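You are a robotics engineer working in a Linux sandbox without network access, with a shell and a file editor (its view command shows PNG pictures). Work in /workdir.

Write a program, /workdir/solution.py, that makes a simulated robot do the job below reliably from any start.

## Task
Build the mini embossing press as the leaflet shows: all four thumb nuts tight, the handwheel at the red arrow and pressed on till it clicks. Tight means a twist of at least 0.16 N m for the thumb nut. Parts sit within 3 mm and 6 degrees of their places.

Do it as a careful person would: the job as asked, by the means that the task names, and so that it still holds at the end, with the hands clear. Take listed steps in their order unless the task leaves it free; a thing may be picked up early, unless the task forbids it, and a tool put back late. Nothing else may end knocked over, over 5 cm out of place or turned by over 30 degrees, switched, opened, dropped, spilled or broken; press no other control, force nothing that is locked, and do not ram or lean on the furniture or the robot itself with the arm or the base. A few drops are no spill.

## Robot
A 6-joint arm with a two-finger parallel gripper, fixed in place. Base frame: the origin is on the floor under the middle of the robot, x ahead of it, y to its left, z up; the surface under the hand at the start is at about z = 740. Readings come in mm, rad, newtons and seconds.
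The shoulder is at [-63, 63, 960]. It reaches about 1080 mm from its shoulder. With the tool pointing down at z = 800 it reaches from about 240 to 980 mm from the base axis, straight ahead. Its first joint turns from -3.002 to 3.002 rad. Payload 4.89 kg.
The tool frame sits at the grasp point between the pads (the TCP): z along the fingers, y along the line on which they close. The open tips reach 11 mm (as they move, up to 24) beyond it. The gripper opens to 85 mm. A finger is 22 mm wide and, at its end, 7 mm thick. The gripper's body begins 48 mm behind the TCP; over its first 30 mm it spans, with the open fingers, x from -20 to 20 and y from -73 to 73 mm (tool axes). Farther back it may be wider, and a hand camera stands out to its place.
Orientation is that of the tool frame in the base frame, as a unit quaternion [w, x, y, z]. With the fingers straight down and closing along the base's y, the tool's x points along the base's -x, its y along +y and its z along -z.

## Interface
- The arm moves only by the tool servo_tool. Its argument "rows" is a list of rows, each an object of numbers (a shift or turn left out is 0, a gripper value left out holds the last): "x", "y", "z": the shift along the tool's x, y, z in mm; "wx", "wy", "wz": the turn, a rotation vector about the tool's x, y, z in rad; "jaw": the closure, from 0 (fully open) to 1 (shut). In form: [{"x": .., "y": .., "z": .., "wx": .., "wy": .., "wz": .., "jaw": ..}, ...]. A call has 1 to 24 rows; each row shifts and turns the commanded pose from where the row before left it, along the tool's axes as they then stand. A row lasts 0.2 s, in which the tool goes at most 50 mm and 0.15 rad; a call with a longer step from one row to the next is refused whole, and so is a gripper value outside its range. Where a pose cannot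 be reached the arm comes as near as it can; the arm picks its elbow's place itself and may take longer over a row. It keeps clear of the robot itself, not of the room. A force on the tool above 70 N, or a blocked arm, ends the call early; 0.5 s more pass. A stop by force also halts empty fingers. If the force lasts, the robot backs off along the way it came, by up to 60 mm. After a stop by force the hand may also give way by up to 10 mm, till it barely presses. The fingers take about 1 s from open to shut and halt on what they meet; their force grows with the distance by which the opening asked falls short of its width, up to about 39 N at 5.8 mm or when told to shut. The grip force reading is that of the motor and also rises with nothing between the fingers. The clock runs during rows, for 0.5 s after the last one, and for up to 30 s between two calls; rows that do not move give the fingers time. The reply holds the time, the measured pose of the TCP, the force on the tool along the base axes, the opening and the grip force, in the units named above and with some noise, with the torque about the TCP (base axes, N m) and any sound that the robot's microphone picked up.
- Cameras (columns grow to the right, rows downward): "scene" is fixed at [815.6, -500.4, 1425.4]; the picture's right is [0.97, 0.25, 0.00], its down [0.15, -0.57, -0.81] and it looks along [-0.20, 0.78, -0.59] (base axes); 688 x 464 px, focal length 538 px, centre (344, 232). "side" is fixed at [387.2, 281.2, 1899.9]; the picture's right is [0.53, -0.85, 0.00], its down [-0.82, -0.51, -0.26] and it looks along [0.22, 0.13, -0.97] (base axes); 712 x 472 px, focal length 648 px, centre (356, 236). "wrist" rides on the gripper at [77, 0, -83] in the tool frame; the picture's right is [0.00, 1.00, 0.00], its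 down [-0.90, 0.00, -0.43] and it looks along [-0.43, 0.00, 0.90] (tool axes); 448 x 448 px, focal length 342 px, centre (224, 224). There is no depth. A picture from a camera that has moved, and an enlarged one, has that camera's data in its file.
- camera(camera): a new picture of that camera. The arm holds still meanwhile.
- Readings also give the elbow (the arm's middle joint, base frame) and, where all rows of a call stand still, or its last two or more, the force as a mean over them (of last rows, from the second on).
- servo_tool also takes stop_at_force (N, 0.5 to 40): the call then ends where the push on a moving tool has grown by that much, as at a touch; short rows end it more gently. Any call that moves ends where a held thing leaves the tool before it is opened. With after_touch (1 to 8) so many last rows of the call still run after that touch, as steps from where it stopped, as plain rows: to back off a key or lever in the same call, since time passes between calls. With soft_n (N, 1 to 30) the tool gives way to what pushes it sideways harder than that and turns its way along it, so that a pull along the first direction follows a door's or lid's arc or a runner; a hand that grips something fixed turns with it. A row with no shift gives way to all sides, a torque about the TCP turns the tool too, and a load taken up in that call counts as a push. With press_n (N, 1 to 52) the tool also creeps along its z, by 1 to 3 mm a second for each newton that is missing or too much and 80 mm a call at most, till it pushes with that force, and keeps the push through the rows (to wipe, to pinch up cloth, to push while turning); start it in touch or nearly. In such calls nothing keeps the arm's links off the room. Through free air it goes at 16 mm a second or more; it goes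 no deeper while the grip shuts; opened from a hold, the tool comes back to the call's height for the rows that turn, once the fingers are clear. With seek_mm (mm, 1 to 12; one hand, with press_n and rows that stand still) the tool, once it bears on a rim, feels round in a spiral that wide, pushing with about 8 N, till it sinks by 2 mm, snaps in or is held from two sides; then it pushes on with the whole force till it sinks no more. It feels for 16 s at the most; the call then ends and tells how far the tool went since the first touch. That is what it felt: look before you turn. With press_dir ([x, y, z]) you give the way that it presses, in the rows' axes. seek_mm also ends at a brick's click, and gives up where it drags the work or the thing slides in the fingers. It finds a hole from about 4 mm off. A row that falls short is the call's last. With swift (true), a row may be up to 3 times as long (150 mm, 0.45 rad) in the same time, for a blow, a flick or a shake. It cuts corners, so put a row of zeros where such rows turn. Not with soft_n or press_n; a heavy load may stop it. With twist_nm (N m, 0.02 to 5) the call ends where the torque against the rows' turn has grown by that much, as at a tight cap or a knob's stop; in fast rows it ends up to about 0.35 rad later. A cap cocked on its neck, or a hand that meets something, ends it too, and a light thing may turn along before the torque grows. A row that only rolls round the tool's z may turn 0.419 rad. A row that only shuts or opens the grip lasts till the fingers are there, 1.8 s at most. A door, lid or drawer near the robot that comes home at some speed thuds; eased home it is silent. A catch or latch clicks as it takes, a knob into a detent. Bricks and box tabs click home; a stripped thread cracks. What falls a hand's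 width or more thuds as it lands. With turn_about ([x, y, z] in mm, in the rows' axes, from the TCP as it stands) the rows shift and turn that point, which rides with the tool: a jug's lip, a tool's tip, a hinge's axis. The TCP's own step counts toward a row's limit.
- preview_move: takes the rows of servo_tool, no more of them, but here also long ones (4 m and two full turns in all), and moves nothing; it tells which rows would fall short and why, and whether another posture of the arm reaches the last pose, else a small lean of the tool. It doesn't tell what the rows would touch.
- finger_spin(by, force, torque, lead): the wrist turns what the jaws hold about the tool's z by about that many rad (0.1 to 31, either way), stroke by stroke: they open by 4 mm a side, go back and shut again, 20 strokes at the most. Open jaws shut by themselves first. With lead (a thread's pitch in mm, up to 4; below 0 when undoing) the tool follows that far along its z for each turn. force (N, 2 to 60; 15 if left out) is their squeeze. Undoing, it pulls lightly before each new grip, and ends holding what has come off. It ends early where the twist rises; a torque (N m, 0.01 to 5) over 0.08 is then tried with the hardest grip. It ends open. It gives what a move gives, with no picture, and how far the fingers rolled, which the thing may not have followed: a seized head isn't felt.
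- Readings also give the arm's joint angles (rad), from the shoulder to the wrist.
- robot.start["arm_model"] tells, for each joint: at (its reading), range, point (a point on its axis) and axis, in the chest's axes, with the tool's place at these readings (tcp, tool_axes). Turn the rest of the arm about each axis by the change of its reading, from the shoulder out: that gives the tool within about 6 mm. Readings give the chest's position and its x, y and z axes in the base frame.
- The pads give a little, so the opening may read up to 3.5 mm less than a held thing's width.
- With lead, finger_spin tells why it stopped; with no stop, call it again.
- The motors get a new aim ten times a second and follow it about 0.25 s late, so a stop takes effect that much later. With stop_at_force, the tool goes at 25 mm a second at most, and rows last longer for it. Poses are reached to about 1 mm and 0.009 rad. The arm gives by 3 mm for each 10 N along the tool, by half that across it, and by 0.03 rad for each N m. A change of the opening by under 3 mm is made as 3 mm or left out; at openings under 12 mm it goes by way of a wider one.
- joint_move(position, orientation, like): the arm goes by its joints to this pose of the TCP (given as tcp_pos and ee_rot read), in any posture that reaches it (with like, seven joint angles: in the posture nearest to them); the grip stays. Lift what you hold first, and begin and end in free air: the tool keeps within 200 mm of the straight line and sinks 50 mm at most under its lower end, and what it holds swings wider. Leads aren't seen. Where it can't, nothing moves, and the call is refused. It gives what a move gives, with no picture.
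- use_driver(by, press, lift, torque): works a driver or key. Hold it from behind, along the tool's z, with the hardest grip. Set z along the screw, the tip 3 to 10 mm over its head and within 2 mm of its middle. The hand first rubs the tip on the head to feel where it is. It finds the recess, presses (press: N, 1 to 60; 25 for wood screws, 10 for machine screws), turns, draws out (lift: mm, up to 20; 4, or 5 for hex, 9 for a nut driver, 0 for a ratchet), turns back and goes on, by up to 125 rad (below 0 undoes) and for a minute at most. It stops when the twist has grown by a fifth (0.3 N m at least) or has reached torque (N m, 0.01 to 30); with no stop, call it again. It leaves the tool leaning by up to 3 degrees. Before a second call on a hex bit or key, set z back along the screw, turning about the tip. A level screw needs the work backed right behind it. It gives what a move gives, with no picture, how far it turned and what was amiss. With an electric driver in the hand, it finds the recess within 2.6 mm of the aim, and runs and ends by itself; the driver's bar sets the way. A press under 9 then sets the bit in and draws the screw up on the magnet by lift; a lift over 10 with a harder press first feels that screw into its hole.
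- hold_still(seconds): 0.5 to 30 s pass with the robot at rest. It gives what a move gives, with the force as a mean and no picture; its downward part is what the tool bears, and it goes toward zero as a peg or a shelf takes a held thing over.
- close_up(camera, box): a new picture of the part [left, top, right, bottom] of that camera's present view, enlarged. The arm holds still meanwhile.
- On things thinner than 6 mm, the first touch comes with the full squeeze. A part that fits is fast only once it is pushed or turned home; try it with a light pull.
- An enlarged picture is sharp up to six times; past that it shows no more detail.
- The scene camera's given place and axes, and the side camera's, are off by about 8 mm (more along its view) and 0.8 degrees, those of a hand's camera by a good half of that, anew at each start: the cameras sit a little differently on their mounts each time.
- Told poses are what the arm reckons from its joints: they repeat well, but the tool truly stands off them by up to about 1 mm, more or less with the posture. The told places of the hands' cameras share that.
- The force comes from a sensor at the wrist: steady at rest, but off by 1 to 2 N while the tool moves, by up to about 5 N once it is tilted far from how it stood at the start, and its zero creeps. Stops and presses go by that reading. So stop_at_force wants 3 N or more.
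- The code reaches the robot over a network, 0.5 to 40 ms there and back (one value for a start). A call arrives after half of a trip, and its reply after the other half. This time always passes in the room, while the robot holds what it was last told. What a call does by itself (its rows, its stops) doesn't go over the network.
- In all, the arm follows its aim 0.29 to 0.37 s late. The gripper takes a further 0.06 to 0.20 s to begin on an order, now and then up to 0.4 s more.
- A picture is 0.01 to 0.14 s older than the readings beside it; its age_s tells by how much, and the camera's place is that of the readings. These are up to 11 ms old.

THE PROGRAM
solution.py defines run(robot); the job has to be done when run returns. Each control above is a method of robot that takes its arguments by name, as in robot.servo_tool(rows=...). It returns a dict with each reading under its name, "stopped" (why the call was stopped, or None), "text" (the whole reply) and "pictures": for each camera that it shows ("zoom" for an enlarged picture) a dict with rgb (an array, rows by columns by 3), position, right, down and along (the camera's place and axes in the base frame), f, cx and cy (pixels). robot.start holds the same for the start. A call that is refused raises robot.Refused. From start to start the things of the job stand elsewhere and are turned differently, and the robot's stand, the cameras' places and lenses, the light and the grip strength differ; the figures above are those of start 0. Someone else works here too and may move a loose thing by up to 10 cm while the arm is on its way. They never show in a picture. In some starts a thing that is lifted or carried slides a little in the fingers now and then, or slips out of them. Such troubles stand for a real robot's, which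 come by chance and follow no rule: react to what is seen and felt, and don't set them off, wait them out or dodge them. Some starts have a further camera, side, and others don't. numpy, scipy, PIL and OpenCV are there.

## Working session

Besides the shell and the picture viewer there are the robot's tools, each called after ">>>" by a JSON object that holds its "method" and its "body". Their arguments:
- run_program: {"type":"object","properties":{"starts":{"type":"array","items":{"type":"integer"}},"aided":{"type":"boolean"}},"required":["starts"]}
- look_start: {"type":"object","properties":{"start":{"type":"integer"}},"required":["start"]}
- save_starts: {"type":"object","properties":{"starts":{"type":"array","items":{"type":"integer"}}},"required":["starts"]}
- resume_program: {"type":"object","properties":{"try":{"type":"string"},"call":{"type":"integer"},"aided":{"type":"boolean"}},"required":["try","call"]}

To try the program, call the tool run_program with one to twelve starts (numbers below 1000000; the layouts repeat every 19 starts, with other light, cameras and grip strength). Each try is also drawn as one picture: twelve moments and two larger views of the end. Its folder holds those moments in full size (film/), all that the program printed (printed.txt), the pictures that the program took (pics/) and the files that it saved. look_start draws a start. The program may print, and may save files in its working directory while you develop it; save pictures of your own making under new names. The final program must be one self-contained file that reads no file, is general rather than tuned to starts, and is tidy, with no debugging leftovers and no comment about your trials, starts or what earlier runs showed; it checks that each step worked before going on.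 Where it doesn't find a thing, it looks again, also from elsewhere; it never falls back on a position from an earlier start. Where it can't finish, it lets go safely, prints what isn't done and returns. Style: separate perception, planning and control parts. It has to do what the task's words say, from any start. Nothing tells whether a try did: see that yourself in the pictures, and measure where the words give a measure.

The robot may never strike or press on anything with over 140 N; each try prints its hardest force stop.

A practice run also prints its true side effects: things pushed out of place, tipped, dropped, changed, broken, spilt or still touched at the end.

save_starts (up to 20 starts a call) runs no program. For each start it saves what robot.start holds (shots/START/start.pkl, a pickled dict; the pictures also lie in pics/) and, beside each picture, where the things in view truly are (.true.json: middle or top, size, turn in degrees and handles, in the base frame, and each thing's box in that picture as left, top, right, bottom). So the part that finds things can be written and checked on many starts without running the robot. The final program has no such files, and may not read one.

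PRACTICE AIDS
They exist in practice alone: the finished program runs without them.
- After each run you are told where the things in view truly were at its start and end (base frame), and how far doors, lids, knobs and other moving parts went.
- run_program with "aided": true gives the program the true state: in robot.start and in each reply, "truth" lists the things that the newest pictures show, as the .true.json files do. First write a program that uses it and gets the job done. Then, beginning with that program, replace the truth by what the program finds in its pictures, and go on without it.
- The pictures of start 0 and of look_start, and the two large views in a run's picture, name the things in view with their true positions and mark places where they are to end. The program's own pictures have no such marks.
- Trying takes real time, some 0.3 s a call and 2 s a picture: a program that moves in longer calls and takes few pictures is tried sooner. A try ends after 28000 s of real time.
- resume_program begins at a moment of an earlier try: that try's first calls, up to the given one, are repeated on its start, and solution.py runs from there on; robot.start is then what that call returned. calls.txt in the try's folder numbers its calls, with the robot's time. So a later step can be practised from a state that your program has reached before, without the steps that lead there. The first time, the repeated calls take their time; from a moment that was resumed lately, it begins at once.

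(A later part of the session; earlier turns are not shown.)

```bash
cd /workdir && cat src/60_job*
```

```text
class Builder:
    """The skills of the job: going places, looking, picking, fitting and letting go."""

    def __init__(self, robot):
        self.arm, self.world = Arm(robot), World()
        self.eyes = Eyes(robot, self.arm)
        self.planner = Planner(Kinematics(robot.start), self.world, self.eyes.mount)
        self.load, self.grasp, self.released = None, None, None
        self.searches = 0

    def go(self, goal, stride=45.0):
        way = self.arm.aim, goal, self.arm.width, self.load
        legs = self.planner.route(*way) or self.planner.detour(*way)
        if not legs:
            raise Setback("there is no free route")
        for leg in legs:
            if not self.arm.follow(self.planner.leg(*leg, stride), 2 * (leg is legs[-1])):
                raise Setback("the arm was stopped on its way")
        self.arm.trust_reading()

    def open_hand(self):
        if self.load is None and self.arm.width < FULL_OPENING - 3:
            self.arm.grip(FULL_OPENING)

    def views_from(self, tools, look=None):
        """The views from those of the poses that the arm gets to."""
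        views = []
        self.open_hand()
        for tool in tools:
            try:
                self.go(tool)
            except Setback:
                trace("  viewpoint skipped:", __import__("sys").exc_info()[1])
                if self.load and not self.holds():
                    raise
            else:
                views.append(look() if look else self.eyes.look(self.load))
        return views

    def views_of(self, centre, distance, count, apart=26):
        opening = self.arm.width if self.load else FULL_OPENING
        for farther in (0, 110, -50):
            tools = self.planner.viewpoints(centre, distance + farther, self.arm.aim, count, opening, self.load, apart)
            if tools:
                return self.views_from(tools)
        return []

    # Getting to know the table

    def survey(self, shift=0.0):
        views = self.views_from(self.planner.survey(shift))
        if len(views) < 3:
            raise Setback("too few views of the table")
        return views

    def calibrate(self):
        """Measures the hand camera's mounting, the base's pose and the table's height."""
        press, sightings = self.world.press, []
        for tool in self.planner.calibration():
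            for view in self.views_from([tool], lambda: self.eyes.look_closely(apply(press.pose, 50 * Z), 135)):
                spread = 1.0 if len(sightings) < 5 else 0.4
                fit = locate(press, [view], [], spread * np.array([8, 8, 8, 1, 1, 2]))
                fit = refine(press.shape, fit.pose, [view], np.diag([9.0, 9, 9, 3, 3, 3]), reaches=(1.0, 0.7, 0.7))
                trace("  sighting", np.round(step_between(press.pose, fit.pose), 1), round(fit.support, 2), level=2)
                if fit.support > 0.6:
                    sightings.append((view, inv(view.pose) @ fit.pose, fit.covariance))
                    press.pose = calibrate(sightings, self.eyes.calibration)
        if len(sightings) < 6:
            raise Setback("the base was not seen well enough")
        press.pose = turned_to_mark(press, [view for view, _, _ in sightings])
        trace("calibrated", len(sightings), np.round(step_between(frame(), self.eyes.calibration.error), 2), np.round(press.pose[:3, 3], 1), round(heading_of(press.pose[:, 0]), 1))

    def explore(self, shift):
        """Maps the table, calibrates the camera on the base, and finds the parts."""
        world = self.world
        world.site = Site(self.eyes.overview(), [], TABLE_HEIGHT)
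        world.site.admit(self.arm.pose[:3, 3])
        views = self.survey(shift)
        self.eyes.calibration.cast = colour_cast([{"rgb": view.rgb} for view in views])
        world.site = Site(views, [], TABLE_HEIGHT)
        if not world.find_press(views, *world.site.extent):
            raise Setback("the base is not in sight")
        self.calibrate()
        world.site = Site(views, world.things, world.press.pose[2, 3])
        world.update(views, *world.site.extent)
        if world.missing():
            views += self.survey(shift + 8)
            world.update(views, *world.site.extent)
        world.site = Site(views, world.things, world.site.level)
        trace("found", len(world.loose), "missing", [kind.name for kind in world.missing()])

    def inspect(self, centre, reach=130, distance=235, count=2, doubted=()):
        """Looks at a place from several sides and updates what is known there."""
        views = self.views_of(centre, distance, count)
        if views:
            self.world.update(views, centre, reach, doubted)
        return views

    def inspect_press(self, count=2):
        views = self.inspect(self.world.press.centre, 220, 330, count)
        if self.world.press_lost:
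            raise Setback("the press is not where it was", self.world.press.centre)
        return views

    def falling_line(self, kind):
        """The poses through which the part that was last in the fingers would have sunk, if it is of this kind."""
        if self.released is None or self.released.kind is not kind:
            return []
        height = apply(self.released.pose, kind.shape.hull)[:, 2].min() - self.world.site.level
        sunk = (Thing(kind, shifted(self.released.pose, -drop * Z)) for drop in np.arange(0, max(height, 1), 12))
        return list(filter(self.world.rests, sunk))[:4]

    def seek(self, place):
        """Looks for missing parts: around the place, all over the table, and then on the press and on other parts."""
        world = self.world
        self.searches += 1
        if place is not None:
            self.inspect(place, 260, 380, 3)
        if world.missing() or world.press_lost:
            views = self.survey(5.0 * (self.searches % 3 - 1))
            world.update(views, *world.site.extent, doubted=world.loose)
            world.site = Site(views, world.things, world.site.level)
        for centre in (world.press.centre, place):
            if world.missing() and centre is not None:
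                views = self.views_of(centre, 300 + 40 * (self.searches % 3), 3, apart=35)
                for kind in world.missing():
                    world.add_astray(kind, views, centre, 170, self.falling_line(kind))
        trace("sought; missing", [kind.name for kind in world.missing()])

    # Picking

    def recheck(self, thing):
        """Makes sure from close by that the thing is still where it was."""
        view = self.eyes.look()
        fit = locate(thing, [view], self.world.things, doubt_of(thing, 1.5, 5))
        moved = step_between(thing.pose, fit.pose)
        trace("  recheck", np.round(moved, 1), round(fit.support, 2))
        if fit.support < 0.4 or norm(moved[:3]) > 4:
            self.world.loose = self.planner.others(thing, self.world.press)
            raise Setback(f"the {thing.kind.name} is not where it was", thing.centre)
        thing.pose = spun_towards(fit.pose, X, thing.pose) if thing.kind.axis is X else fit.pose

    def pick(self, pick):
        arm, thing, way = self.arm, pick.thing, way_out(pick.tool)
        arm.grip(pick.opening)
        self.go(shifted(pick.tool, 55 * way))
        try:
            self.recheck(thing)
            if not arm.line(pick.tool, 4.5, stop_at_force=5):
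                raise Setback(f"the fingers met something on the way to the {thing.kind.name}")
            self.recheck(thing)
            arm.grip(0)
            trace("  width", arm.width, "of", pick.grasp.width)
            if not -4 < arm.width - pick.grasp.width < 1.5:
                arm.grip(pick.opening)
                raise Setback(f"the {thing.kind.name} is not between the pads")
        except Setback:
            self.world.blocked.append(pick.tool)
            arm.line(shifted(arm.aim, 55 * way))
            raise
        self.grasp, self.load = pick.grasp, Thing(thing.kind, pick.grasp.hold, thing.shape)
        self.world.loose = self.planner.others(thing, self.world.press)
        if thing.kind is not BASE:
            self.lift(way)
            self.measure_load(self.eyes.look())

    def lift(self, way):
        """Raises the part just gripped till it hangs free, off the posts too; lets go of it if it is caught."""
        arm, load = self.arm, self.load
        free = arm.line(shifted(arm.aim, 8 * way), 2.5, settle=0, stop_at_force=14)
        free = free and arm.line(shifted(arm.aim, 32 * way), 10)
        for _ in range(6):
            if free and self.planner.room_for(apply(arm.aim @ load.pose, load.shape.skin), [self.world.press]) < 5:
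                free = arm.line(shifted(arm.aim, 20 * Z), 4, stop_at_force=14)
        if not free:
            self.let_go(way, 4)
            raise Setback(f"the {load.kind.name} is caught", self.released.centre)

    def holds(self):
        return self.load is not None and self.arm.width > self.grasp.width - 5

    def measure_load(self, view):
        """Finds how the part lies in the fingers now; it may slide and swing between the pads."""
        load, kind = self.load, self.load.kind
        if not self.holds():
            raise Setback(f"the {kind.name} is no longer in the fingers")
        doubts = (1.5, 0.5, 1.5, 1, 3, 1), (5, 0.7, 5, 1.5, 10, 1.5), (8, 1, 8, 4, 25, 4)
        held = Thing(kind, view.tool @ load.pose, load.shape)
        fit = relocate(held, [view], self.world.things, doubts, view.tool[:3, :3])
        hold = inv(view.tool) @ fit.pose
        hold = hold if kind.axis is None else spun_towards(hold, kind.axis, load.pose)
        trace("  hold", np.round(step_between(load.pose, hold), 2), round(fit.support, 2))
        if fit.support > 0.55:
            load.pose = hold

    # Putting down

    def unload(self):
        """Notes that the part is no longer in the fingers, and where it left them."""
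        if self.load:
            self.load, self.released = None, Thing(self.load.kind, self.arm.pose @ self.load.pose)

    def let_go(self, way, gap):
        self.unload()
        self.arm.grip(min(self.grasp.width + 2 * gap, FULL_OPENING))
        self.arm.line(shifted(self.arm.aim, 16 * way), 4, settle=0)
        self.arm.line(shifted(self.arm.aim, 40 * way), 14)

    def put_down(self, pose):
        """Sets the held part on the table at that pose."""
        arm, load = self.arm, self.load
        self.go(shifted(pose, 30 * Z) @ inv(load.pose), 30)
        self.measure_load(self.eyes.look())
        tool = pose @ inv(load.pose)
        arm.line(shifted(tool, 10 * Z), 5)
        arm.line(shifted(tool, -10 * Z), 1.3, stop_at_force=3.5)
        self.world.loose.append(Thing(load.kind, arm.pose @ load.pose))
        self.let_go(way_out(tool), 5)

    def set_aside(self):
        """Puts the held part on open ground, as nearly upright as its place in the fingers allows."""
        planner, things = self.planner, self.world.things
        self.measure_load(self.eyes.look())
        held, grasp = Thing(self.load.kind, self.arm.pose @ self.load.pose), Grasp(self.load.pose, self.grasp.width)
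        spots = planner.spots(held.shape, held.centre, things)[:25]
        for _, up in planner.ups_of(held)[1]:
            pose = planner.putting_down(held, grasp, up, spots, things, 0)
            if pose is not None:
                return self.put_down(pose)
        raise Setback(f"there is no place to put the {held.kind.name} down")

    def put_down_here(self):
        """Lowers the held part till it bears on something, and lets go."""
        arm = self.arm
        arm.line(shifted(arm.aim, (self.world.site.level - arm.aim[2, 3]) * Z), 2.5, stop_at_force=4)
        self.let_go(way_out(arm.aim), 5)

    def move_press(self, plan):
        """Lifts the base just clear of all around it and sets it down in its new place."""
        arm, world, press = self.arm, self.world, self.world.press
        self.pick(plan.pick)
        start, end = arm.aim, plan.goal @ inv(self.load.pose)
        for lift in (7, 18, 50, 85, 120):
            legs = [shifted(start, lift * Z), shifted(end, lift * Z)]
            if self.planner.clearance(self.planner.leg(*legs, 10), arm.width, world.loose, self.load, 0) > 5:
                break
        try:
            arm.line(legs[0], 3)
            poses = [legs[0]] + self.planner.leg(*legs, 10)
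            arm.follow([nudged(a, step_between(a, b) * t) for a, b in zip(poses, poses[1:]) for t in (0.5, 1)])
            arm.line(shifted(end, 5 * Z), 5)
            arm.line(shifted(end, -8 * Z), 1.3, stop_at_force=15)
        finally:
            moved = step_between(press.pose, arm.pose @ self.load.pose)
            press.pose = nudged(press.pose, moved * [1, 1, 0, 0, 0, 1])
            self.let_go(way_out(end), 6)

    # Pushing

    def push(self, stroke):
        arm = self.arm
        self.open_hand()
        self.go(shifted(stroke.start, 40 * Z))
        arm.grip(0)
        if arm.line(stroke.start, 4.5, stop_at_force=5):
            arm.line(shifted(stroke.start, stroke.run), 2.5, stop_at_force=7)
            arm.line(shifted(arm.aim, -8 * unit(stroke.run)), 4, settle=0)
        arm.line(shifted(arm.aim, 50 * Z), 8, stop_at_force=14)

    # Fitting

    def align(self, goal, doubts):
        """From one picture of both the held part and the press: the tool pose that has the part at its goal."""
        view, press, load = self.eyes.look(), self.world.press, self.load
        self.measure_load(view)
        things = self.world.loose + [Thing(load.kind, view.tool @ load.pose)]
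        fit = relocate(press, [view], things, [doubt_of(press, shift, 2 * shift) for shift in doubts])
        trace("  base", round(fit.length), np.round(step_between(press.pose, fit.pose), 2), round(fit.support, 2))
        if fit.length > 100:
            if fit.support < 0.42:
                raise Setback("the press is not where it was")
            press.pose = frame(about(Z, heading_of(fit.pose[:, 0])), fit.pose[:3, 3])
        if self.planner.room_to_fit(load.kind, Grasp(load.pose, self.grasp.width), goal, [], press, 0.3) <= 0:
            raise Setback(f"the {load.kind.name} has shifted too far in the fingers")
        return press.pose @ goal @ inv(load.pose)

    def slide(self, tool, way, seat):
        """Goes along the way, slowly where the part may catch, till a push or the seat stops it."""
        distances = [(self.arm.aim[:3, 3] - tool[:3, 3]) @ way]
        while distances[-1] > seat.let_go - seat.beyond + 0.6:
            distances.append(distances[-1] - (3.0 if seat.let_go + 7 < distances[-1] < seat.meets - 17 else 1.25))
        if distances[1:]:
            self.arm.follow([shifted(tool, distance * way) for distance in distances[1:]], stop_at_force=6)

    def approach(self, goal, way):
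        """Brings the held part in line with its goal, short of touching; returns the tool's pose at the goal."""
        arm, (first, last) = self.arm, self.load.kind.seat.looks
        self.go(shifted(self.world.press.pose @ goal @ inv(self.load.pose), first * way), 32)
        tool = self.align(goal, (0.6, 3, 8))
        arm.line(shifted(tool, first * way), 7, settle=0)
        for _ in range(3):
            if not arm.line(shifted(tool, last * way), 4.5, stop_at_force=8):
                arm.line(shifted(arm.aim, 25 * way), 5)
                raise Setback("something is in the way on the press")
            arm.trust_reading()
            before, tool = tool, self.align(goal, (0.3, 3))
            if norm(step_between(before, tool)) < 1.5:
                break
        return tool

    def insert(self, tool, way, unloaded):
        """Slides the held part home, feeling for the way in wherever it catches."""
        arm, seat = self.arm, self.load.kind.seat
        for seek in (2, 2, 3, 4, None):
            self.slide(tool, way, seat)
            if (arm.pose[:3, 3] - tool[:3, 3]) @ way > seat.let_go + 2.5:
                before = self.load.pose
                self.measure_load(self.eyes.look())
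                tool = shifted(tool, tool[:3, :3] @ (before - self.load.pose)[:3, 3] @ way * way)
            distance = (arm.pose[:3, 3] - tool[:3, 3]) @ way
            trace("  slide short", round(distance - seat.let_go, 1), "force", np.round(arm.force, 1), "off", np.round(step_between(tool, arm.pose), 1))
            if distance < seat.let_go + 2.5:
                return
            if seek:
                arm.press(-way, np.clip(unloaded + 6, 2, 12), seek)
                tool = shifted(arm.aim, (tool[:3, 3] - arm.aim[:3, 3]) @ way * way)
        arm.line(shifted(arm.aim, (seat.looks[0] - distance) * way), 3)
        raise Setback(f"the {self.load.kind.name} does not go on")

    def click_home(self, way, unloaded):
        """Presses the wheel on till it clicks, with less force than would push the press away."""
        arm = self.arm
        for force in (8, 12, 15):
            if not arm.clicked:
                arm.press(-way, unloaded + force)
                trace("  press", force, np.round(arm.pose[:3, 3], 1), np.round(arm.force, 1), arm.clicked)
        if not arm.clicked and arm.line(shifted(arm.aim, WHEEL.seat.looks[1] * way), 2, stop_at_force=12):
            raise Setback("the handwheel does not click")

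    def tighten(self, seated):
        """Runs the nut down, from the top of its post to the seated place, till it is tight."""
        arm, rolled = self.arm, 0.0
        self.unload()
        arm.grip(self.grasp.width + 10)
        for _ in range(5):
            tips = max(NUT.seat.let_go - 1.8 - rolled * THREAD_PITCH / (2 * np.pi), -2)
            place = seated + (tips + tip_reach(self.grasp.width)) * Z
            centred = frame(pointing_down(heading_of(-arm.aim[:, 0])), place)
            arm.trust_reading()
            arm.follow([shifted(centred, 1.5 * Z)] * 2 + [centred])
            arm.spin(by=15, force=15, torque=NUT_TORQUE, lead=THREAD_PITCH)
            rolled += arm.reading["fingers rolled"]
            trace("  spin", round(rolled, 1), round(arm.pose[2, 3] - centred[2, 3], 1), np.round(arm.reading["wrist_torque"], 2))
            if "twist" in str(arm.reading["stopped"]):
                return
        self.let_go(Z, 7)
        raise Setback("the thumb nut does not get tight", seated)

    def sits(self, kind, goal, views):
        """Whether the views show a part sitting at its goal; if so it is noted as fitted."""
        world, way = self.world, kind.seat.way
        if not views:
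            return False
        built = Thing(BASE, world.press.pose, world.press.shape.carrying(kind.shape, goal))
        built.pose = locate(built, views, world.loose, doubt_of(built, 1.5, 2)).pose
        part = Thing(kind, built.pose @ goal)
        doubts = [(spread,) * 5 + (8 if kind is NUT else spread,) for spread in (1.5, 4)]
        fit = relocate(part, views, world.loose + [Thing(BASE, built.pose, world.press.shape)], doubts)
        pose = inv(built.pose) @ fit.pose
        miss = step_between(goal, pose if kind.axis is None else spun_towards(pose, kind.axis, goal))
        trace("  sits", np.round(miss, 1), round(fit.support, 2), "base", np.round(step_between(world.press.pose, built.pose)[[0, 1, 2, 5]], 1))
        if fit.support < 0.45 or norm(miss[:3]) > 2.8 or abs(miss[:3] @ way) > 1.8 or norm(miss[3:]) > 4:
            return False
        world.press.pose = built.pose
        world.fit_on(kind, nudged(pose, -0.7 * miss))
        return True

    def has_dropped_home(self, thing):
        """Whether a part that needs no more than its weight lies in its place already; if so it is noted as fitted."""
        world, kind = self.world, thing.kind
        for goal in self.planner.goals(kind) if kind not in (NUT, WHEEL) else ():
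            pose = inv(world.press.pose) @ thing.pose
            miss = step_between(goal, pose if kind.axis is None else spun_towards(pose, kind.axis, goal))
            if norm(miss[:3]) < 6 and norm(miss[3:]) < 8:
                world.loose.remove(thing)
                if self.sits(kind, goal, self.views_of(thing.centre, 240, 3)):
                    return True
                world.loose.append(thing)
                break
        return False

    def fit(self, goal):
        """Takes the held part to its goal on the press, makes it fast, lets go and checks how it sits."""
        arm, press, kind = self.arm, self.world.press, self.load.kind
        way = press.pose[:3, :3] @ kind.seat.way
        tool = self.approach(goal, way)
        place, unloaded, arm.clicked = apply(press.pose, goal[:3, 3]), arm.force @ way, False
        self.insert(tool, way, unloaded)
        if kind is NUT:
            self.tighten(place)
        elif kind is WHEEL:
            self.click_home(way, unloaded)
        self.let_go(way, 7 if kind is NUT else 3.5)
        if not (self.sits(kind, goal, [self.eyes.look()]) or self.sits(kind, goal, self.views_of(place, 240, 3))):
            raise Setback(f"the {kind.name} does not sit as it should", place)

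    def withdraw(self):
        """Raises the hand well clear of everything."""
        top = self.planner.raised(self.arm.aim, self.world.site.level + 260)
        if top is not None:
            self.go(top, 30)


# ======================================================================================
# The job
# ======================================================================================

def as_setback(error):
    """A reckoning that fails on odd pictures is a setback like any other: new pictures may mend it."""
    trace(__import__("traceback").format_exc()[-900:], level=9 if isinstance(error, Setback) else 1)
    return error if isinstance(error, Setback) else Setback(f"a reckoning failed ({error!r})")


def get_ready(builder):
    for shift in (0.0, 8.0, -5.0):
        try:
            return builder.explore(shift)
        except Exception as error:
            print(f"Looking again: {as_setback(error)}.")
    raise Setback("the table could not be made out")


def shift_press(builder):
    """Turns and shifts the base to where the hand can do all the work on it; tells whether it now stands so."""
    world, planner = builder.world, builder.planner
    builder.inspect_press()
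    if planner.suits_well(world.press.pose):
        return True
    plan = planner.press_move()
    if plan is None:
        raise Setback("there is no better place for the base")
    trace("moving the base by", np.round(step_between(world.press.pose, plan.goal)))
    builder.move_press(plan)
    builder.inspect_press()
    return planner.suits(world.press.pose)


def look_again(builder, thing, thorough=False):
    """The thing as it is seen from close by."""
    def matches():
        return sorted((other for other in world.loose if other.kind is thing.kind and norm(other.centre - centre) < 40),
                      key=lambda other: norm(other.centre - centre))

    world, centre = builder.world, thing.centre
    views = builder.inspect(centre, count=2 + thorough, doubted=[thing])
    if views and (thorough or not matches()):
        hints = matches()[:1]
        world.loose = [other for other in world.loose if other not in hints]
        world.add_astray(thing.kind, views, centre, thing.shape.radius + 25, hints + [thing])
    if not matches():
        raise Setback(f"the {thing.kind.name} is not where it was", centre)
    return matches()[0]


def advance(builder, kind, setbacks):
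    """Makes one move towards fitting the parts of this kind; tells whether another kind is due now."""
    world, planner = builder.world, builder.planner
    if world.due() is not kind:
        return True
    if world.press_lost:
        builder.inspect_press()
    candidates = sorted((thing for thing in world.loose if thing.kind is kind),
                        key=lambda thing: norm(thing.centre - world.press.centre))
    if not candidates:
        raise Setback(f"no {kind.name} is in sight")
    thing = look_again(builder, candidates[setbacks // 3 % len(candidates)], setbacks % 3 == 2)
    if builder.has_dropped_home(thing):
        return world.due() is not kind
    plan = planner.plan(thing)
    if plan and plan.pick.thing is not thing:
        plan = planner.indirect(planner.picks(look_again(builder, plan.pick.thing)), thing.centre)
    if plan is None:
        strokes = planner.shoves(thing) if setbacks else []
        if strokes:
            trace("shove", kind.name, np.round(thing.centre), np.round(strokes[setbacks // 2 % len(strokes)].run))
            builder.push(strokes[setbacks // 2 % len(strokes)])
        raise Setback(f"the {kind.name} cannot be taken as it lies", thing.centre)
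    trace(plan.pick.thing.kind.name, np.round(thing.centre), np.round(thing.pose[2, :3], 2), "tilt", round(tilt_of(plan.pick.tool)), "w", plan.pick.grasp.width, round(plan.pick.opening), "cost", round(plan.cost, 1), "fit" if plan.fitted else "put", np.round(plan.goal[:3, 3]))
    builder.pick(plan.pick)
    if plan.fitted:
        builder.fit(plan.goal)
    else:
        builder.put_down(plan.goal)
    return world.due() is not kind


def review(builder):
    """A falling part may cock a feed table or knock a roller out; such a part counts as loose again."""
    for part, pose in builder.world.unseated(builder.inspect_press(3)):
        print(f"The {part.kind.name} has left its seat.")
        builder.world.loosen(part, pose)
    return True


def recover(builder, setback):
    """Frees the hand, finds whatever has gone astray, and checks that the press has taken no harm."""
    world, carried = builder.world, builder.load is not None
    if builder.holds():
        builder.inspect(world.press.centre, 240, 380, 3)
        builder.set_aside()
    else:
        builder.unload()
        builder.seek(np.r_[builder.arm.pose[:2, 3], world.site.level] if carried else setback.place)
    if carried and any(part.kind in COVERS for part in world.fitted) and world.lacking(PLATE):
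        review(builder)


def persist(builder, step, tries):
    """Repeats a step, recovering from its setbacks, till it reports success, keeps failing or has used its tries."""
    setbacks, pending = [], None
    for _ in range(tries):
        try:
            if pending:
                recover(builder, pending)
            pending = None
            if step(len(setbacks)):
                return True
            setbacks.clear()
        except Exception as error:
            pending = as_setback(error)
            print(f"Setback: {pending}.")
            setbacks.append(str(pending))
            if setbacks.count(str(pending)) > 5:
                break
    return False


def fit_all(builder, kind):
    """Puts the base where the hand can work on it, if it is not there, and fits the parts of this kind."""
    world, planner = builder.world, builder.planner
    suits = planner.suits if world.fitted else planner.suits_well
    if not suits(world.press.pose) and planner.press_picks():
        persist(builder, lambda _: shift_press(builder), 4)
    if not persist(builder, lambda setbacks: advance(builder, kind, setbacks), 30):
        raise Setback(f"the {kind.name} could not be fitted")
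    trace("==", kind.name, "done at", builder.arm.reading["clock"])


def build(builder):
    get_ready(builder)
    for _ in range(2 * len(ORDER)):
        if builder.world.due():
            fit_all(builder, builder.world.due())
    persist(builder, lambda _: review(builder), 3)


def leave(builder):
    """Ends with empty fingers and the hand clear of everything."""
    for action in (builder.set_aside, builder.put_down_here, builder.withdraw):
        try:
            if builder.holds() or action == builder.withdraw:
                action()
        except Exception as error:
            print(f"On leaving: {as_setback(error)}.")


def run(robot):
    builder = Builder(robot)
    try:
        build(builder)
    except Exception as error:
        print(f"Stopped: {as_setback(error)}.")
    if builder.world.site:
        leave(builder)
    undone = [f"{builder.world.lacking(kind)} x {kind.name}" for kind in ORDER if builder.world.lacking(kind)]
    print("Not fitted: " + ", ".join(undone) + "." if undone else "The press is built.")
```

```bash
cd /workdir && cat src/00_head.py src/12_kinds.py src/26_world.py src/40_kin.py
```

```text
"""Builds the mini embossing press as its leaflet shows.

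Parts of this file: models, perception, planning, control, and the job itself.
Lengths are in mm, angles in degrees unless named otherwise, poses are 4x4 matrices.
"""
import functools
import itertools
from dataclasses import dataclass, field

import cv2
import numpy as np
from scipy import ndimage
from scipy.spatial.transform import Rotation

X, Y, Z = AXES = np.eye(3)
inv = np.linalg.inv
norm = np.linalg.norm


def unit(vectors):
    return vectors / np.maximum(norm(vectors, axis=-1, keepdims=True), 1e-9)


def frame(turn=AXES, place=(0, 0, 0)):
    pose = np.eye(4)
    pose[:3, :3], pose[:3, 3] = turn, place
    return pose


def about(axis, degrees):
    return Rotation.from_rotvec(np.radians(degrees) * np.asarray(axis, float)).as_matrix()


def turn_of(matrix):
    """The rotation vector of a rotation or pose, in degrees."""
    return np.degrees(Rotation.from_matrix(matrix[:3, :3]).as_rotvec())


def heading_of(vector):
    return np.degrees(np.arctan2(vector[1], vector[0]))


def towards(heading):
    return np.array([np.cos(np.radians(heading)), np.sin(np.radians(heading)), 0.0])


def apply(pose, points):
    return np.asarray(points, float) @ pose[:3, :3].T + pose[:3, 3]


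def shifted(pose, by):
    return frame(pose[:3, :3], pose[:3, 3] + by)


def nudged(pose, step):
    """The pose shifted by step[:3] and turned about its own origin by step[3:], in outer axes."""
    return frame(Rotation.from_rotvec(np.radians(step[3:])).as_matrix() @ pose[:3, :3], pose[:3, 3] + step[:3])


def step_between(start, end):
    """The step that nudges one pose to another."""
    return np.r_[end[:3, 3] - start[:3, 3], turn_of(end[:3, :3] @ start[:3, :3].T)]


def pointing_down(heading, pitch=0.0):
    """Tool axes with the camera behind the heading; a positive pitch raises the camera."""
    return about(Z, heading) @ np.diag([-1.0, 1.0, -1.0]) @ about(Y, pitch)


class Setback(Exception):
    """A step did not work; it may be tried again after a new look, first of all around the place."""

    def __init__(self, text, place=None):
        super().__init__(text)
        self.place = place


def trace(*words, level=1):
    if globals().get("TRACE", 0) >= level:
        print(*words)
@dataclass
class Grip:
    """A way to take a part, in its own axes. The fingers close along a line through the anchor, reach beyond it
    by the depth, and come from above or leaning about that line. With a slide, they hold it nearer a pad's corner."""
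    anchor: tuple
    across: np.ndarray
    width: float
    depth: float
    cost: float = 0.0
    leans: tuple = tuple(range(-180, 180, 15))
    slide: float = 0.0


@dataclass
class Seat:
    """How a part goes on: its places in the base's axes, the way it comes from, and distances along that way at
    which it first meets its guides, is looked at first and last, and is let go; it is aimed somewhat beyond."""
    places: tuple
    meets: float
    looks: tuple
    let_go: float = 0.0
    beyond: float = 3.0
    way: np.ndarray = field(default_factory=lambda: Z)
    turns: tuple = None
    steepest: float = 32.0


@dataclass(eq=False)
class Kind:
    """A kind of part. It is spotted by its hue, may rest with any of the ups on top, and looks alike after some turns.

    It may lie on a stand of some height. Some of it must show the tint. A shiny part's rim mirrors any colour.
    """
    name: str
    shape: Shape
    hue: tuple
    colours: tuple
    grips: list
    seat: Seat = None
    ups: tuple = (Z,)
    alike: tuple = (AXES,)
    mark: tuple = None
    axis: np.ndarray = None
    stand: float = 0.0
    shiny: bool = False
    tint: tuple = None


def block_grips(height, depths):
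    flat = [Grip((0, y, 0), X, 17.75, depth, abs(y) / 8 + k) for y in (0, -14, 14) for k, depth in enumerate(depths)]
    ends = [Grip((0, 0, 0), Y, 75.7, depth, 1.5 + k / 2) for k, depth in enumerate((4.5, 2, -2))]
    return flat + ends + [Grip((0, y, 0), Z, height, depth, 4) for y in (0, -20, 20) for depth in (3, -2)]


HALF_TURN = (AXES, about(Z, 180))
TWELFTHS = tuple(about(Z, heading) for heading in range(0, 360, 30))
NOT_GROUND, GREY, DARK_GREY = ("neutral", "rosy", "teal", "brass"), ("neutral",), ("neutral", "black")
ROLLS = tuple(about(X, angle) for angle in (0, -12, 12))
ROLLER_GRIPS = ([Grip((x, 0, 0), roll @ Y, 30, depth, abs(x) / 8, (0,))
                 for x in (0, -15, 15, -32, 32, -48, 48) for roll, depth in zip(ROLLS, (7, 5, 5))]
                + [Grip((x, 0, 0), Y, 11.9, 4, 10, (0,)) for x in (-69, 69)])
FEED_GRIPS = ([Grip((x, 0, 44.5), Y, 51.9, 3.5, abs(x) / 12) for x in (0, -15, 15, -30, 30, -42, 42)]
              + [Grip((x, y, 55), X, 6, depth, 5, tuple(range(-55, 56, 10)))
                 for x in (-51, 51) for y in (0, -10, 10) for depth in (4, 0, -4)]
              + [Grip((x, y, 44.5), Z, 7, 3, 6) for x in (0, -25, 25) for y in (-21, 21)]
              + [Grip((0, 0, 20), X, 70, 4, 4), Grip((0, 0, 15), Y, 26, 5, 3)])
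NUT_GRIPS = ([Grip((0, 0, 2), towards(heading), 26.2, depth, k)
              for heading in range(15, 180, 30) for k, depth in enumerate((4, 1, -2))]
             + [Grip((0, 0, 2), towards(heading), 26.2, -1, 2, (135 * side,), -5 * side)
                for heading in range(15, 180, 30) for side in (1, -1)])

BASE = Kind("base", base_shape(), NOT_GROUND, NOT_GROUND, [Grip((0, 0, 22), Y, 63.4, 3, 0, (-8, 8))],
            mark=((79, 0, 16), "rosy", 180))
FOOT = Kind("foot bearing", block_shape(16.95, (1,)), GREY, DARK_GREY, block_grips(33.9, (-2, -6)),
            Seat(((66, 0, 33), (-66, 0, 33)), 105.4, (148, 113)), (Z, X, -Z, Y), HALF_TURN, tint=("dark",))
LONG = Kind("long drive roller", roller_shape(True), GREY, GREY, ROLLER_GRIPS,
            Seat(((0, 0, 49.7),), 12, (100, 30), turns=ROLLS), axis=X, shiny=True)
FEED = Kind("feed table", feed_shape(), ("teal",), ("teal",), FEED_GRIPS,
            Seat(((0, 45, 16), (0, -45, 16)), 12, (120, 24), 6, 0),
            (Z, -Z, unit(Y + 0.32 * Z), unit(X + 0.46 * Z)), HALF_TURN)
DOUBLE = Kind("double bearing", block_shape(16.95, (1, -1)), ("rosy",), ("rosy",), block_grips(33.9, (-3, -6)),
              Seat(((66, 0, 67), (-66, 0, 67)), 71.4, (114, 79)), (Z, X, Y), HALF_TURN + (about(X, 180), about(Y, 180)))
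IDLE = Kind("short idle roller", roller_shape(False), GREY, GREY, ROLLER_GRIPS,
            Seat(((0, 0, 84),), 12, (67, 30), turns=tuple(turn @ roll for turn in HALF_TURN for roll in ROLLS)),
            alike=HALF_TURN, axis=X, shiny=True)
CAP = Kind("bearing cap", block_shape(9, (-1,)), GREY, DARK_GREY, block_grips(18, (4, 1)),
           Seat(((66, 0, 93), (-66, 0, 93)), 37.4, (80, 45)), (Z, X, -Z), HALF_TURN, tint=("dark",))
PLATE = Kind("handle plate", plate_shape(), ("cream",), ("neutral", "teal"),
             [Grip((0, 0, 32), Y, 15.6, 12, 0, (-30, -15, 0, 15, 30))], Seat(((0, 0, 102),), 19.4, (63, 28)),
             alike=HALF_TURN, stand=10)
NUT = Kind("thumb nut", nut_shape(), ("brass",), ("brass",), NUT_GRIPS,
           Seat(tuple(POSTS + 116 * Z), 12.9, (70, 35), 7, steepest=5), (Z, towards(15), -Z), TWELFTHS, axis=Z)
WHEEL = Kind("handwheel", wheel_shape(), ("rosy",), ("rosy", "neutral"),
             [Grip((0, 0, 19), towards(heading), 23.6, 7, 0, (-30, 30)) for heading in range(0, 180, 30)],
             Seat(((91.5, 0, 49.4),), 15, (75, 40), 0, 3, X, tuple(about(Y, 90) @ turn for turn in TWELFTHS), 61),
             mark=((33, 0, 28), "neutral", 5), axis=Z)
HANDLE_GRIP = Grip((0, 0, 134), Y, 15.6, 12, 0, (0,))

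ORDER = (FOOT, LONG, FEED, DOUBLE, IDLE, CAP, PLATE, NUT, WHEEL)
COVERS = {LONG: DOUBLE, FEED: PLATE, IDLE: CAP}
LOOKALIKES = ((PLATE,), (WHEEL,), (FEED,), (IDLE, LONG), (DOUBLE,), (FOOT, CAP), (NUT,))
TABLE_HEIGHT, MAT_THICKNESS = 740.0, 8.0
THREAD_PITCH, NUT_TORQUE = 1.25, 0.25


@dataclass(eq=False)
class Thing:
    kind: Kind
    pose: np.ndarray
    shape: Shape = None

    def __post_init__(self):
        self.shape = self.shape or self.kind.shape

    @property
    def centre(self):
        return apply(self.pose, self.shape.middle)


def spun_towards(pose, axis, wanted):
    """The pose turned about its own axis till it is as near as can be to the wanted orientation."""
    x, y, z, w = Rotation.from_matrix(pose[:3, :3].T @ wanted[:3, :3]).as_quat()
    return pose @ frame(about(axis, 2 * np.degrees(np.arctan2(axis @ [x, y, z], w))))
class Site:
    """A map of what is not a part: the table, its mats, the leaflet, other clutter and the walls."""

    LEAFLET_HEIGHT, LEAFLET_DEPTH, LEAFLET_SLOPE = 275, 200, np.tan(np.radians(60))

    def __init__(self, views, things, level):
        self.grid = grid = Grid((-500, -900), (1500, 1300))
        self.level = level = round(16 * level) / 16
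        masks = [unhidden(view, things) for view in views]
        wood, seen = grid.cover(views, masks, ("wood",), level)
        tops = self.groups(opened(self.table_cells(views, masks, wood), 29), 10)
        if not tops:
            raise Setback("the table is not in sight")
        top = np.concatenate(tops)
        table, low, high = grid.filled(top), top.min(0), top.max(0)
        self.area = (depth_in(table) > 10) & (norm(grid.places, axis=2) < 1230)
        self.extent = (low + high) / 2, max(high - low) / 2
        self.heights = np.full(table.shape, level, np.float32)
        brown = grid.cover(views, masks, ("mat",), level + MAT_THICKNESS)[0] > 0.5
        mats = self.add_mats(opened(brown, 4) & (depth_in(table) > 12))

        foreign = cv2.blur(grid.cover(views, masks, NOT_GROUND, level)[0], (9, 9)) > 0.5
        for blob in blobs(opened(table & ndimage.binary_fill_holes(foreign), 31), 0):
            if max(cv2.minAreaRect(grid.places[blob])[1]) > 320:
                self.add_leaflet(grid.places[blob])
            else:
                self.heights = np.maximum(self.heights, level + np.minimum(2 * depth_in(blob), 150))

        plain = np.where(mats, wood < 0.5, (wood > 0.5) | (seen < 0.5)) & (depth_in(table) > 20)
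        self.even = ~opened(~plain, 4) & (self.heights == level + MAT_THICKNESS * mats)
        robot = [350 * towards(heading)[:2] for heading in range(0, 360, 15)]
        self.indoors = depth_in(grid.filled(np.r_[top, robot]))
        self.heights = cv2.dilate(self.heights, np.ones((3, 3), np.uint8))

    def table_cells(self, views, masks, wood):
        """Where the views agree on pale wood; a sheen on the brown floor looks pale from some of them only."""
        if len(views) <= 2:
            return wood > 0.4
        brown = self.grid.cover(views, masks, ("mat",), self.level)[0]
        return (cv2.blur(wood, (7, 7)) > 0.4) & (brown < 0.15)

    def groups(self, mask, gap):
        """The places of the mask's cells, grouped over gaps of twice this width; largest first."""
        return [self.grid.places[blob & mask] for blob in blobs(depth_in(~mask) < gap, 15000)]

    def add_mats(self, brown):
        mats = np.zeros_like(brown)
        for places in self.groups(brown, 20):
            rectangle = cv2.minAreaRect(places)
            if min(rectangle[1]) > 120:
                mats |= self.grid.filled(cv2.boxPoints(rectangle))
        self.heights[mats] += MAT_THICKNESS
        return mats

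    def add_leaflet(self, places):
        """The leaflet leans back from its straight foot, which faces the robot."""
        def straightness(heading):
            depths = places @ towards(heading)[:2]
            return np.sum(depths < depths.min() + 8)

        turn = about(Z, max(heading_of(places.mean(0)) + np.arange(-45, 45, 0.5), key=straightness))[:2, :2]
        depths, sideways = (places @ turn).T
        behind, along = np.moveaxis(self.grid.places @ turn - [np.percentile(depths, 0.5), 0], -1, 0)
        front = sideways[depths < depths.min() + 40]
        under = (along > front.min() - 10) & (along < front.max() + 10) & (behind > -5)
        rise = np.minimum((behind + 5) * self.LEAFLET_SLOPE, self.LEAFLET_HEIGHT)
        self.heights = np.maximum(self.heights, self.level + rise * (under & (behind < self.LEAFLET_DEPTH)))
        self.area &= ~ndimage.binary_dilation(under, iterations=4)

    def admit(self, point):
        """Notes that there is no wall around this place of the hand."""
        self.indoors = np.maximum(self.indoors, 150 - norm(self.grid.places - point[:2], axis=2))

    def ground(self, points):
        return self.grid.read(self.heights, points)

    def clearance(self, points):
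        """About how far the points stay from the walls and from all that stands on the table."""
        ground = self.ground(points)
        flat = ground <= self.level + MAT_THICKNESS
        return np.minimum((points[..., 2] - ground) * np.where(flat, 2, 0.5), self.grid.read(self.indoors, points) - 5)


class World:
    """All that is known of the table: the site, the loose parts, and the press as far as it is built."""

    def __init__(self):
        self.site, self.press, self.loose, self.fitted = None, None, [], []
        self.press_lost, self.blocked = False, []

    @property
    def things(self):
        return self.loose + ([self.press] if self.press else [])

    @property
    def pieces(self):
        """The loose parts, the base and the fitted parts, each by itself."""
        base = self.press.pose
        return self.loose + [Thing(BASE, base)] + [Thing(part.kind, base @ part.pose) for part in self.fitted]

    @property
    def ground(self):
        return self.site.level, self.site.level + MAT_THICKNESS

    def lacking(self, kind):
        """How many parts of the kind the press still lacks."""
        return len(kind.seat.places) - sum(thing.kind is kind for thing in self.fitted)

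    def missing(self):
        """The kinds of which a part is neither fitted nor in sight."""
        return [kind for kind in ORDER if sum(thing.kind is kind for thing in self.loose) < self.lacking(kind)]

    def due(self):
        """The kind to be fitted next, or None; a place that another part covers already is passed over."""
        fitted = [thing.kind for thing in self.fitted]
        return next((kind for kind in ORDER if self.lacking(kind) and COVERS.get(kind) not in fitted), None)

    def fit_on(self, kind, pose):
        """Notes that a part now sits on the base, at this pose in the base's axes."""
        self.fitted.append(Thing(kind, pose))
        self.press.shape = self.press.shape.carrying(kind.shape, pose)

    def loosen(self, part, pose):
        """Notes that a fitted part has come loose and lies at this pose."""
        others, self.fitted, self.press.shape = [other for other in self.fitted if other is not part], [], BASE.shape
        for other in others:
            self.fit_on(other.kind, other.pose)
        self.loose.append(Thing(part.kind, pose))

    def window(self, centre, reach):
        grid = Grid(centre[:2] - reach, centre[:2] + reach)
        return grid, self.site.grid.read(self.site.area, grid.places)

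    def find_press(self, views, centre, reach):
        """Searches for the press. Fitted parts may hide its arrow; then it counts as turned by as little as can be."""
        ground = (self.site.level,) * 2
        found = next(find((BASE,), views, self.loose, *self.window(centre, reach), ground, like=self.press), None)
        if found and self.fitted and found.pose[:3, 0] @ self.press.pose[:3, 0] < 0:
            found.pose = found.pose @ frame(HALF_TURN[1])
        self.press = found or self.press
        return bool(found)

    def confirm(self, thing, views):
        """Fits a known thing anew; tells whether it is still there, or None where the views do not show it."""
        views = best_views(thing, views, self.things, 0.4 if thing is self.press else 0.65)
        if not views:
            return None
        fit = locate(thing, views, self.things, doubt_of(thing, 2, 6))
        trace("  confirm", thing.kind.name, np.round(step_between(thing.pose, fit.pose), 1), round(fit.support, 2), level=2)
        if fit.support > 0.45:
            thing.pose = fit.pose
        return bool(fit.support > 0.45)

    def update(self, views, centre, reach, doubted=()):
        """Brings what is known of the loose parts around the centre up to date; doubted ones must be found anew."""
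        there = self.confirm(self.press, views)
        if there is not None or self.press_lost:
            self.press_lost = not (there or self.find_press(views, self.press.centre, max(reach, 260)))
        verdicts = [(thing, self.confirm(thing, views)) for thing in self.loose]
        self.loose = [thing for thing, there in verdicts if there is None or there and thing not in doubted]
        grid, area = self.window(centre, reach)
        for kinds in LOOKALIKES:
            hints = [thing for thing in doubted if thing not in self.loose and thing.kind in kinds]
            for thing in find(kinds, views, self.things, grid, area, self.ground, hints):
                self.loose.append(thing)
                if thing.kind.axis is X:
                    self.lay_level(thing, views)

    def rests(self, thing):
        """Whether the thing bears on the ground or on another thing, and is not inside of one."""
        points = apply(thing.pose, np.r_[[thing.shape.middle], thing.shape.skin])
        gaps = np.min([piece.shape.solid.distance(apply(inv(piece.pose), points)) for piece in self.pieces], axis=0)
        afloat = (points[:, 2] - self.site.ground(points)).min() - thing.kind.stand
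        return gaps[0] > -4.5 and min(gaps.min(), afloat) < 4

    def add_astray(self, kind, views, centre, reach, hints=()):
        """Searches the views thoroughly for one more part of the kind, wherever it has come to rest."""
        grid, area = self.window(centre, reach)
        found = find_astray(kind, views, self.pieces, grid, area, self.site.level, hints) if views else []
        self.loose += list(itertools.islice(filter(self.rests, found), 1))
        trace("  astray", kind.name, [(np.round(t.centre), np.round(t.pose[2, :3], 2), self.rests(t)) for t in found[:1]])

    def unseated(self, views):
        """Those fitted parts which no post holds that the views show off their seats, each with its present pose."""
        pieces, result = self.pieces, []
        for part, piece in zip(self.fitted, pieces[len(self.loose) + 1:]):
            shown = best_views(piece, views, pieces, 0.25) if part.kind in COVERS else []
            if shown:
                pose = piece.pose
                fit = relocate(piece, shown, pieces, ((3, 2, 4, 3, 6, 2), (5, 5, 6, 5, 6, 5)), pose[:3, :3])
                now = fit.pose if part.kind.axis is None else spun_towards(fit.pose, part.kind.axis, pose)
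                rise = (apply(now, part.shape.hull) - apply(pose, part.shape.hull))[:, 2].max()
                trace("  table", part.kind.name[:4], len(shown), np.round(step_between(pose, now), 1), round(rise, 1), round(fit.support, 2))
                if fit.support > 0.55 and rise > (4 if part.kind.shiny else 3):
                    result.append((part, now))
        return result

    def lay_level(self, roller, views):
        """The ground beneath a roller tells its height better than its picture does."""
        height = self.site.ground(roller.centre) + roller.shape.hull[:, 2].max()
        if abs(roller.pose[2, 0]) < 0.06 and roller.centre[2] < height + 6 and height < self.ground[1] + 16:
            roller.pose = frame(about(Z, heading_of(roller.pose[:, 0])), np.r_[roller.pose[:2, 3], height])
            views = best_views(roller, views, self.things, 0.5)
            roller.pose = locate(roller, views, self.things, doubt_of(roller, 4, 6)).pose if views else roller.pose
# ======================================================================================
# Planning
# ======================================================================================

class Kinematics:
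    """Closed-form kinematics of the arm in its elbow-up posture."""

    LOWER_HALF = np.array([-Z] + [towards(heading) * np.cos(dip) - Z * np.sin(dip)
                                  for heading in range(0, 360, 45) for dip in (0, 0.8)])

    def __init__(self, start):
        model = start["arm_model"]
        points, side = np.array(model["point"]), np.array(model["axis"][1])
        in_plane = points - np.outer(points @ side, side)
        self.origin = points[0] + start["chest position"]
        self.upper, self.fore = norm(in_plane[3] - in_plane[1]), norm(in_plane[4] - in_plane[3])
        self.offset = (points[5] - points[0]) @ side
        self.wrist = (points[5] - points[6]) @ model["axis"][5]
        self.hand = (model["tcp"] - points[5]) @ model["axis"][6]
        self.limits = np.delete(model["range"], 2, axis=0)

    def joints(self, pose):
        """The six joint angles (rad) for a tool pose; where it is out of reach, the elbow is stretched or folded."""
        centre = pose[:3, 3] - self.hand * pose[:3, 2] - self.origin
        radius = max(np.hypot(centre[0], centre[1]), self.offset + 1)
        swing = np.arctan2(centre[1], centre[0]) - np.arcsin(self.offset / radius)
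        m = about(Z, -np.degrees(swing)) @ pose[:3, :3] * [-1, 1, -1]
        dip = np.arctan2(m[0, 2], m[2, 2])
        out = np.sqrt(radius ** 2 - self.offset ** 2) - self.wrist * np.cos(dip)
        up = centre[2] + self.wrist * np.sin(dip)
        bend = np.clip((out ** 2 + up ** 2 - self.upper ** 2 - self.fore ** 2) / (2 * self.upper * self.fore), -1, 1)
        elbow = np.arccos(bend)
        lift = np.arctan2(out, up) - np.arctan2(self.fore * np.sin(elbow), self.upper + self.fore * bend)
        return np.array([swing, lift, elbow, lift + elbow - dip,
                         np.pi / 2 + np.arcsin(np.clip(m[1, 2], -1, 1)), -np.arctan2(m[1, 0], m[1, 1])])

    def polar(self, pose):
        """The pose's radius, heading and height as seen from the first joint."""
        place = pose[:3, 3] - self.origin
        return norm(place[:2]), heading_of(place), place[2]

    def orientation(self, q):
        angles = [q[1] + q[2] - q[3], np.pi / 2 - q[4], -q[5]]
        return about(Z, np.degrees(q[0])) @ Rotation.from_euler("YXZ", angles).as_matrix() * [-1, 1, -1]

    def reaches(self, pose, slack=1.0):
        """Whether the pose keeps clear of joint stops, a stretched elbow, a folded wrist and the robot's body."""
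        if self.polar(shifted(pose, -self.hand * pose[:3, 2]))[0] < self.offset + 120:
            return False
        q = self.joints(pose)
        inside = np.minimum(q - self.limits[:, 0], self.limits[:, 1] - q).min() > 0.03 + 0.07 * slack
        unfolded = q[1] > 0.04 * slack - 0.25 and np.sin(q[4]) > 0.4 + 0.1 * slack
        return bool(inside and unfolded and q[2] > 0.15 + 0.12 * slack)

    def undersides(self, pose):
        """Points on the lower half of the wrist housings and the forearm."""
        q = self.joints(pose)
        out, side = towards(np.degrees(q[0])), towards(np.degrees(q[0]) + 90)
        dip = q[1] + q[2] - q[3]
        centre = pose[:3, 3] - self.hand * pose[:3, 2]
        first = centre - self.wrist * (np.cos(dip) * out - np.sin(dip) * Z)
        elbow = self.origin + self.upper * (np.sin(q[1]) * out + np.cos(q[1]) * Z)
        knots = [centre + 70 * pose[:3, 2], centre, first, first - self.offset * side, elbow]
        spine = np.concatenate([np.linspace(a, b, int(norm(b - a) / 40) + 2) for a, b in zip(knots, knots[1:])])
        return (spine[:, None] + 56 * self.LOWER_HALF).reshape(-1, 3)
```

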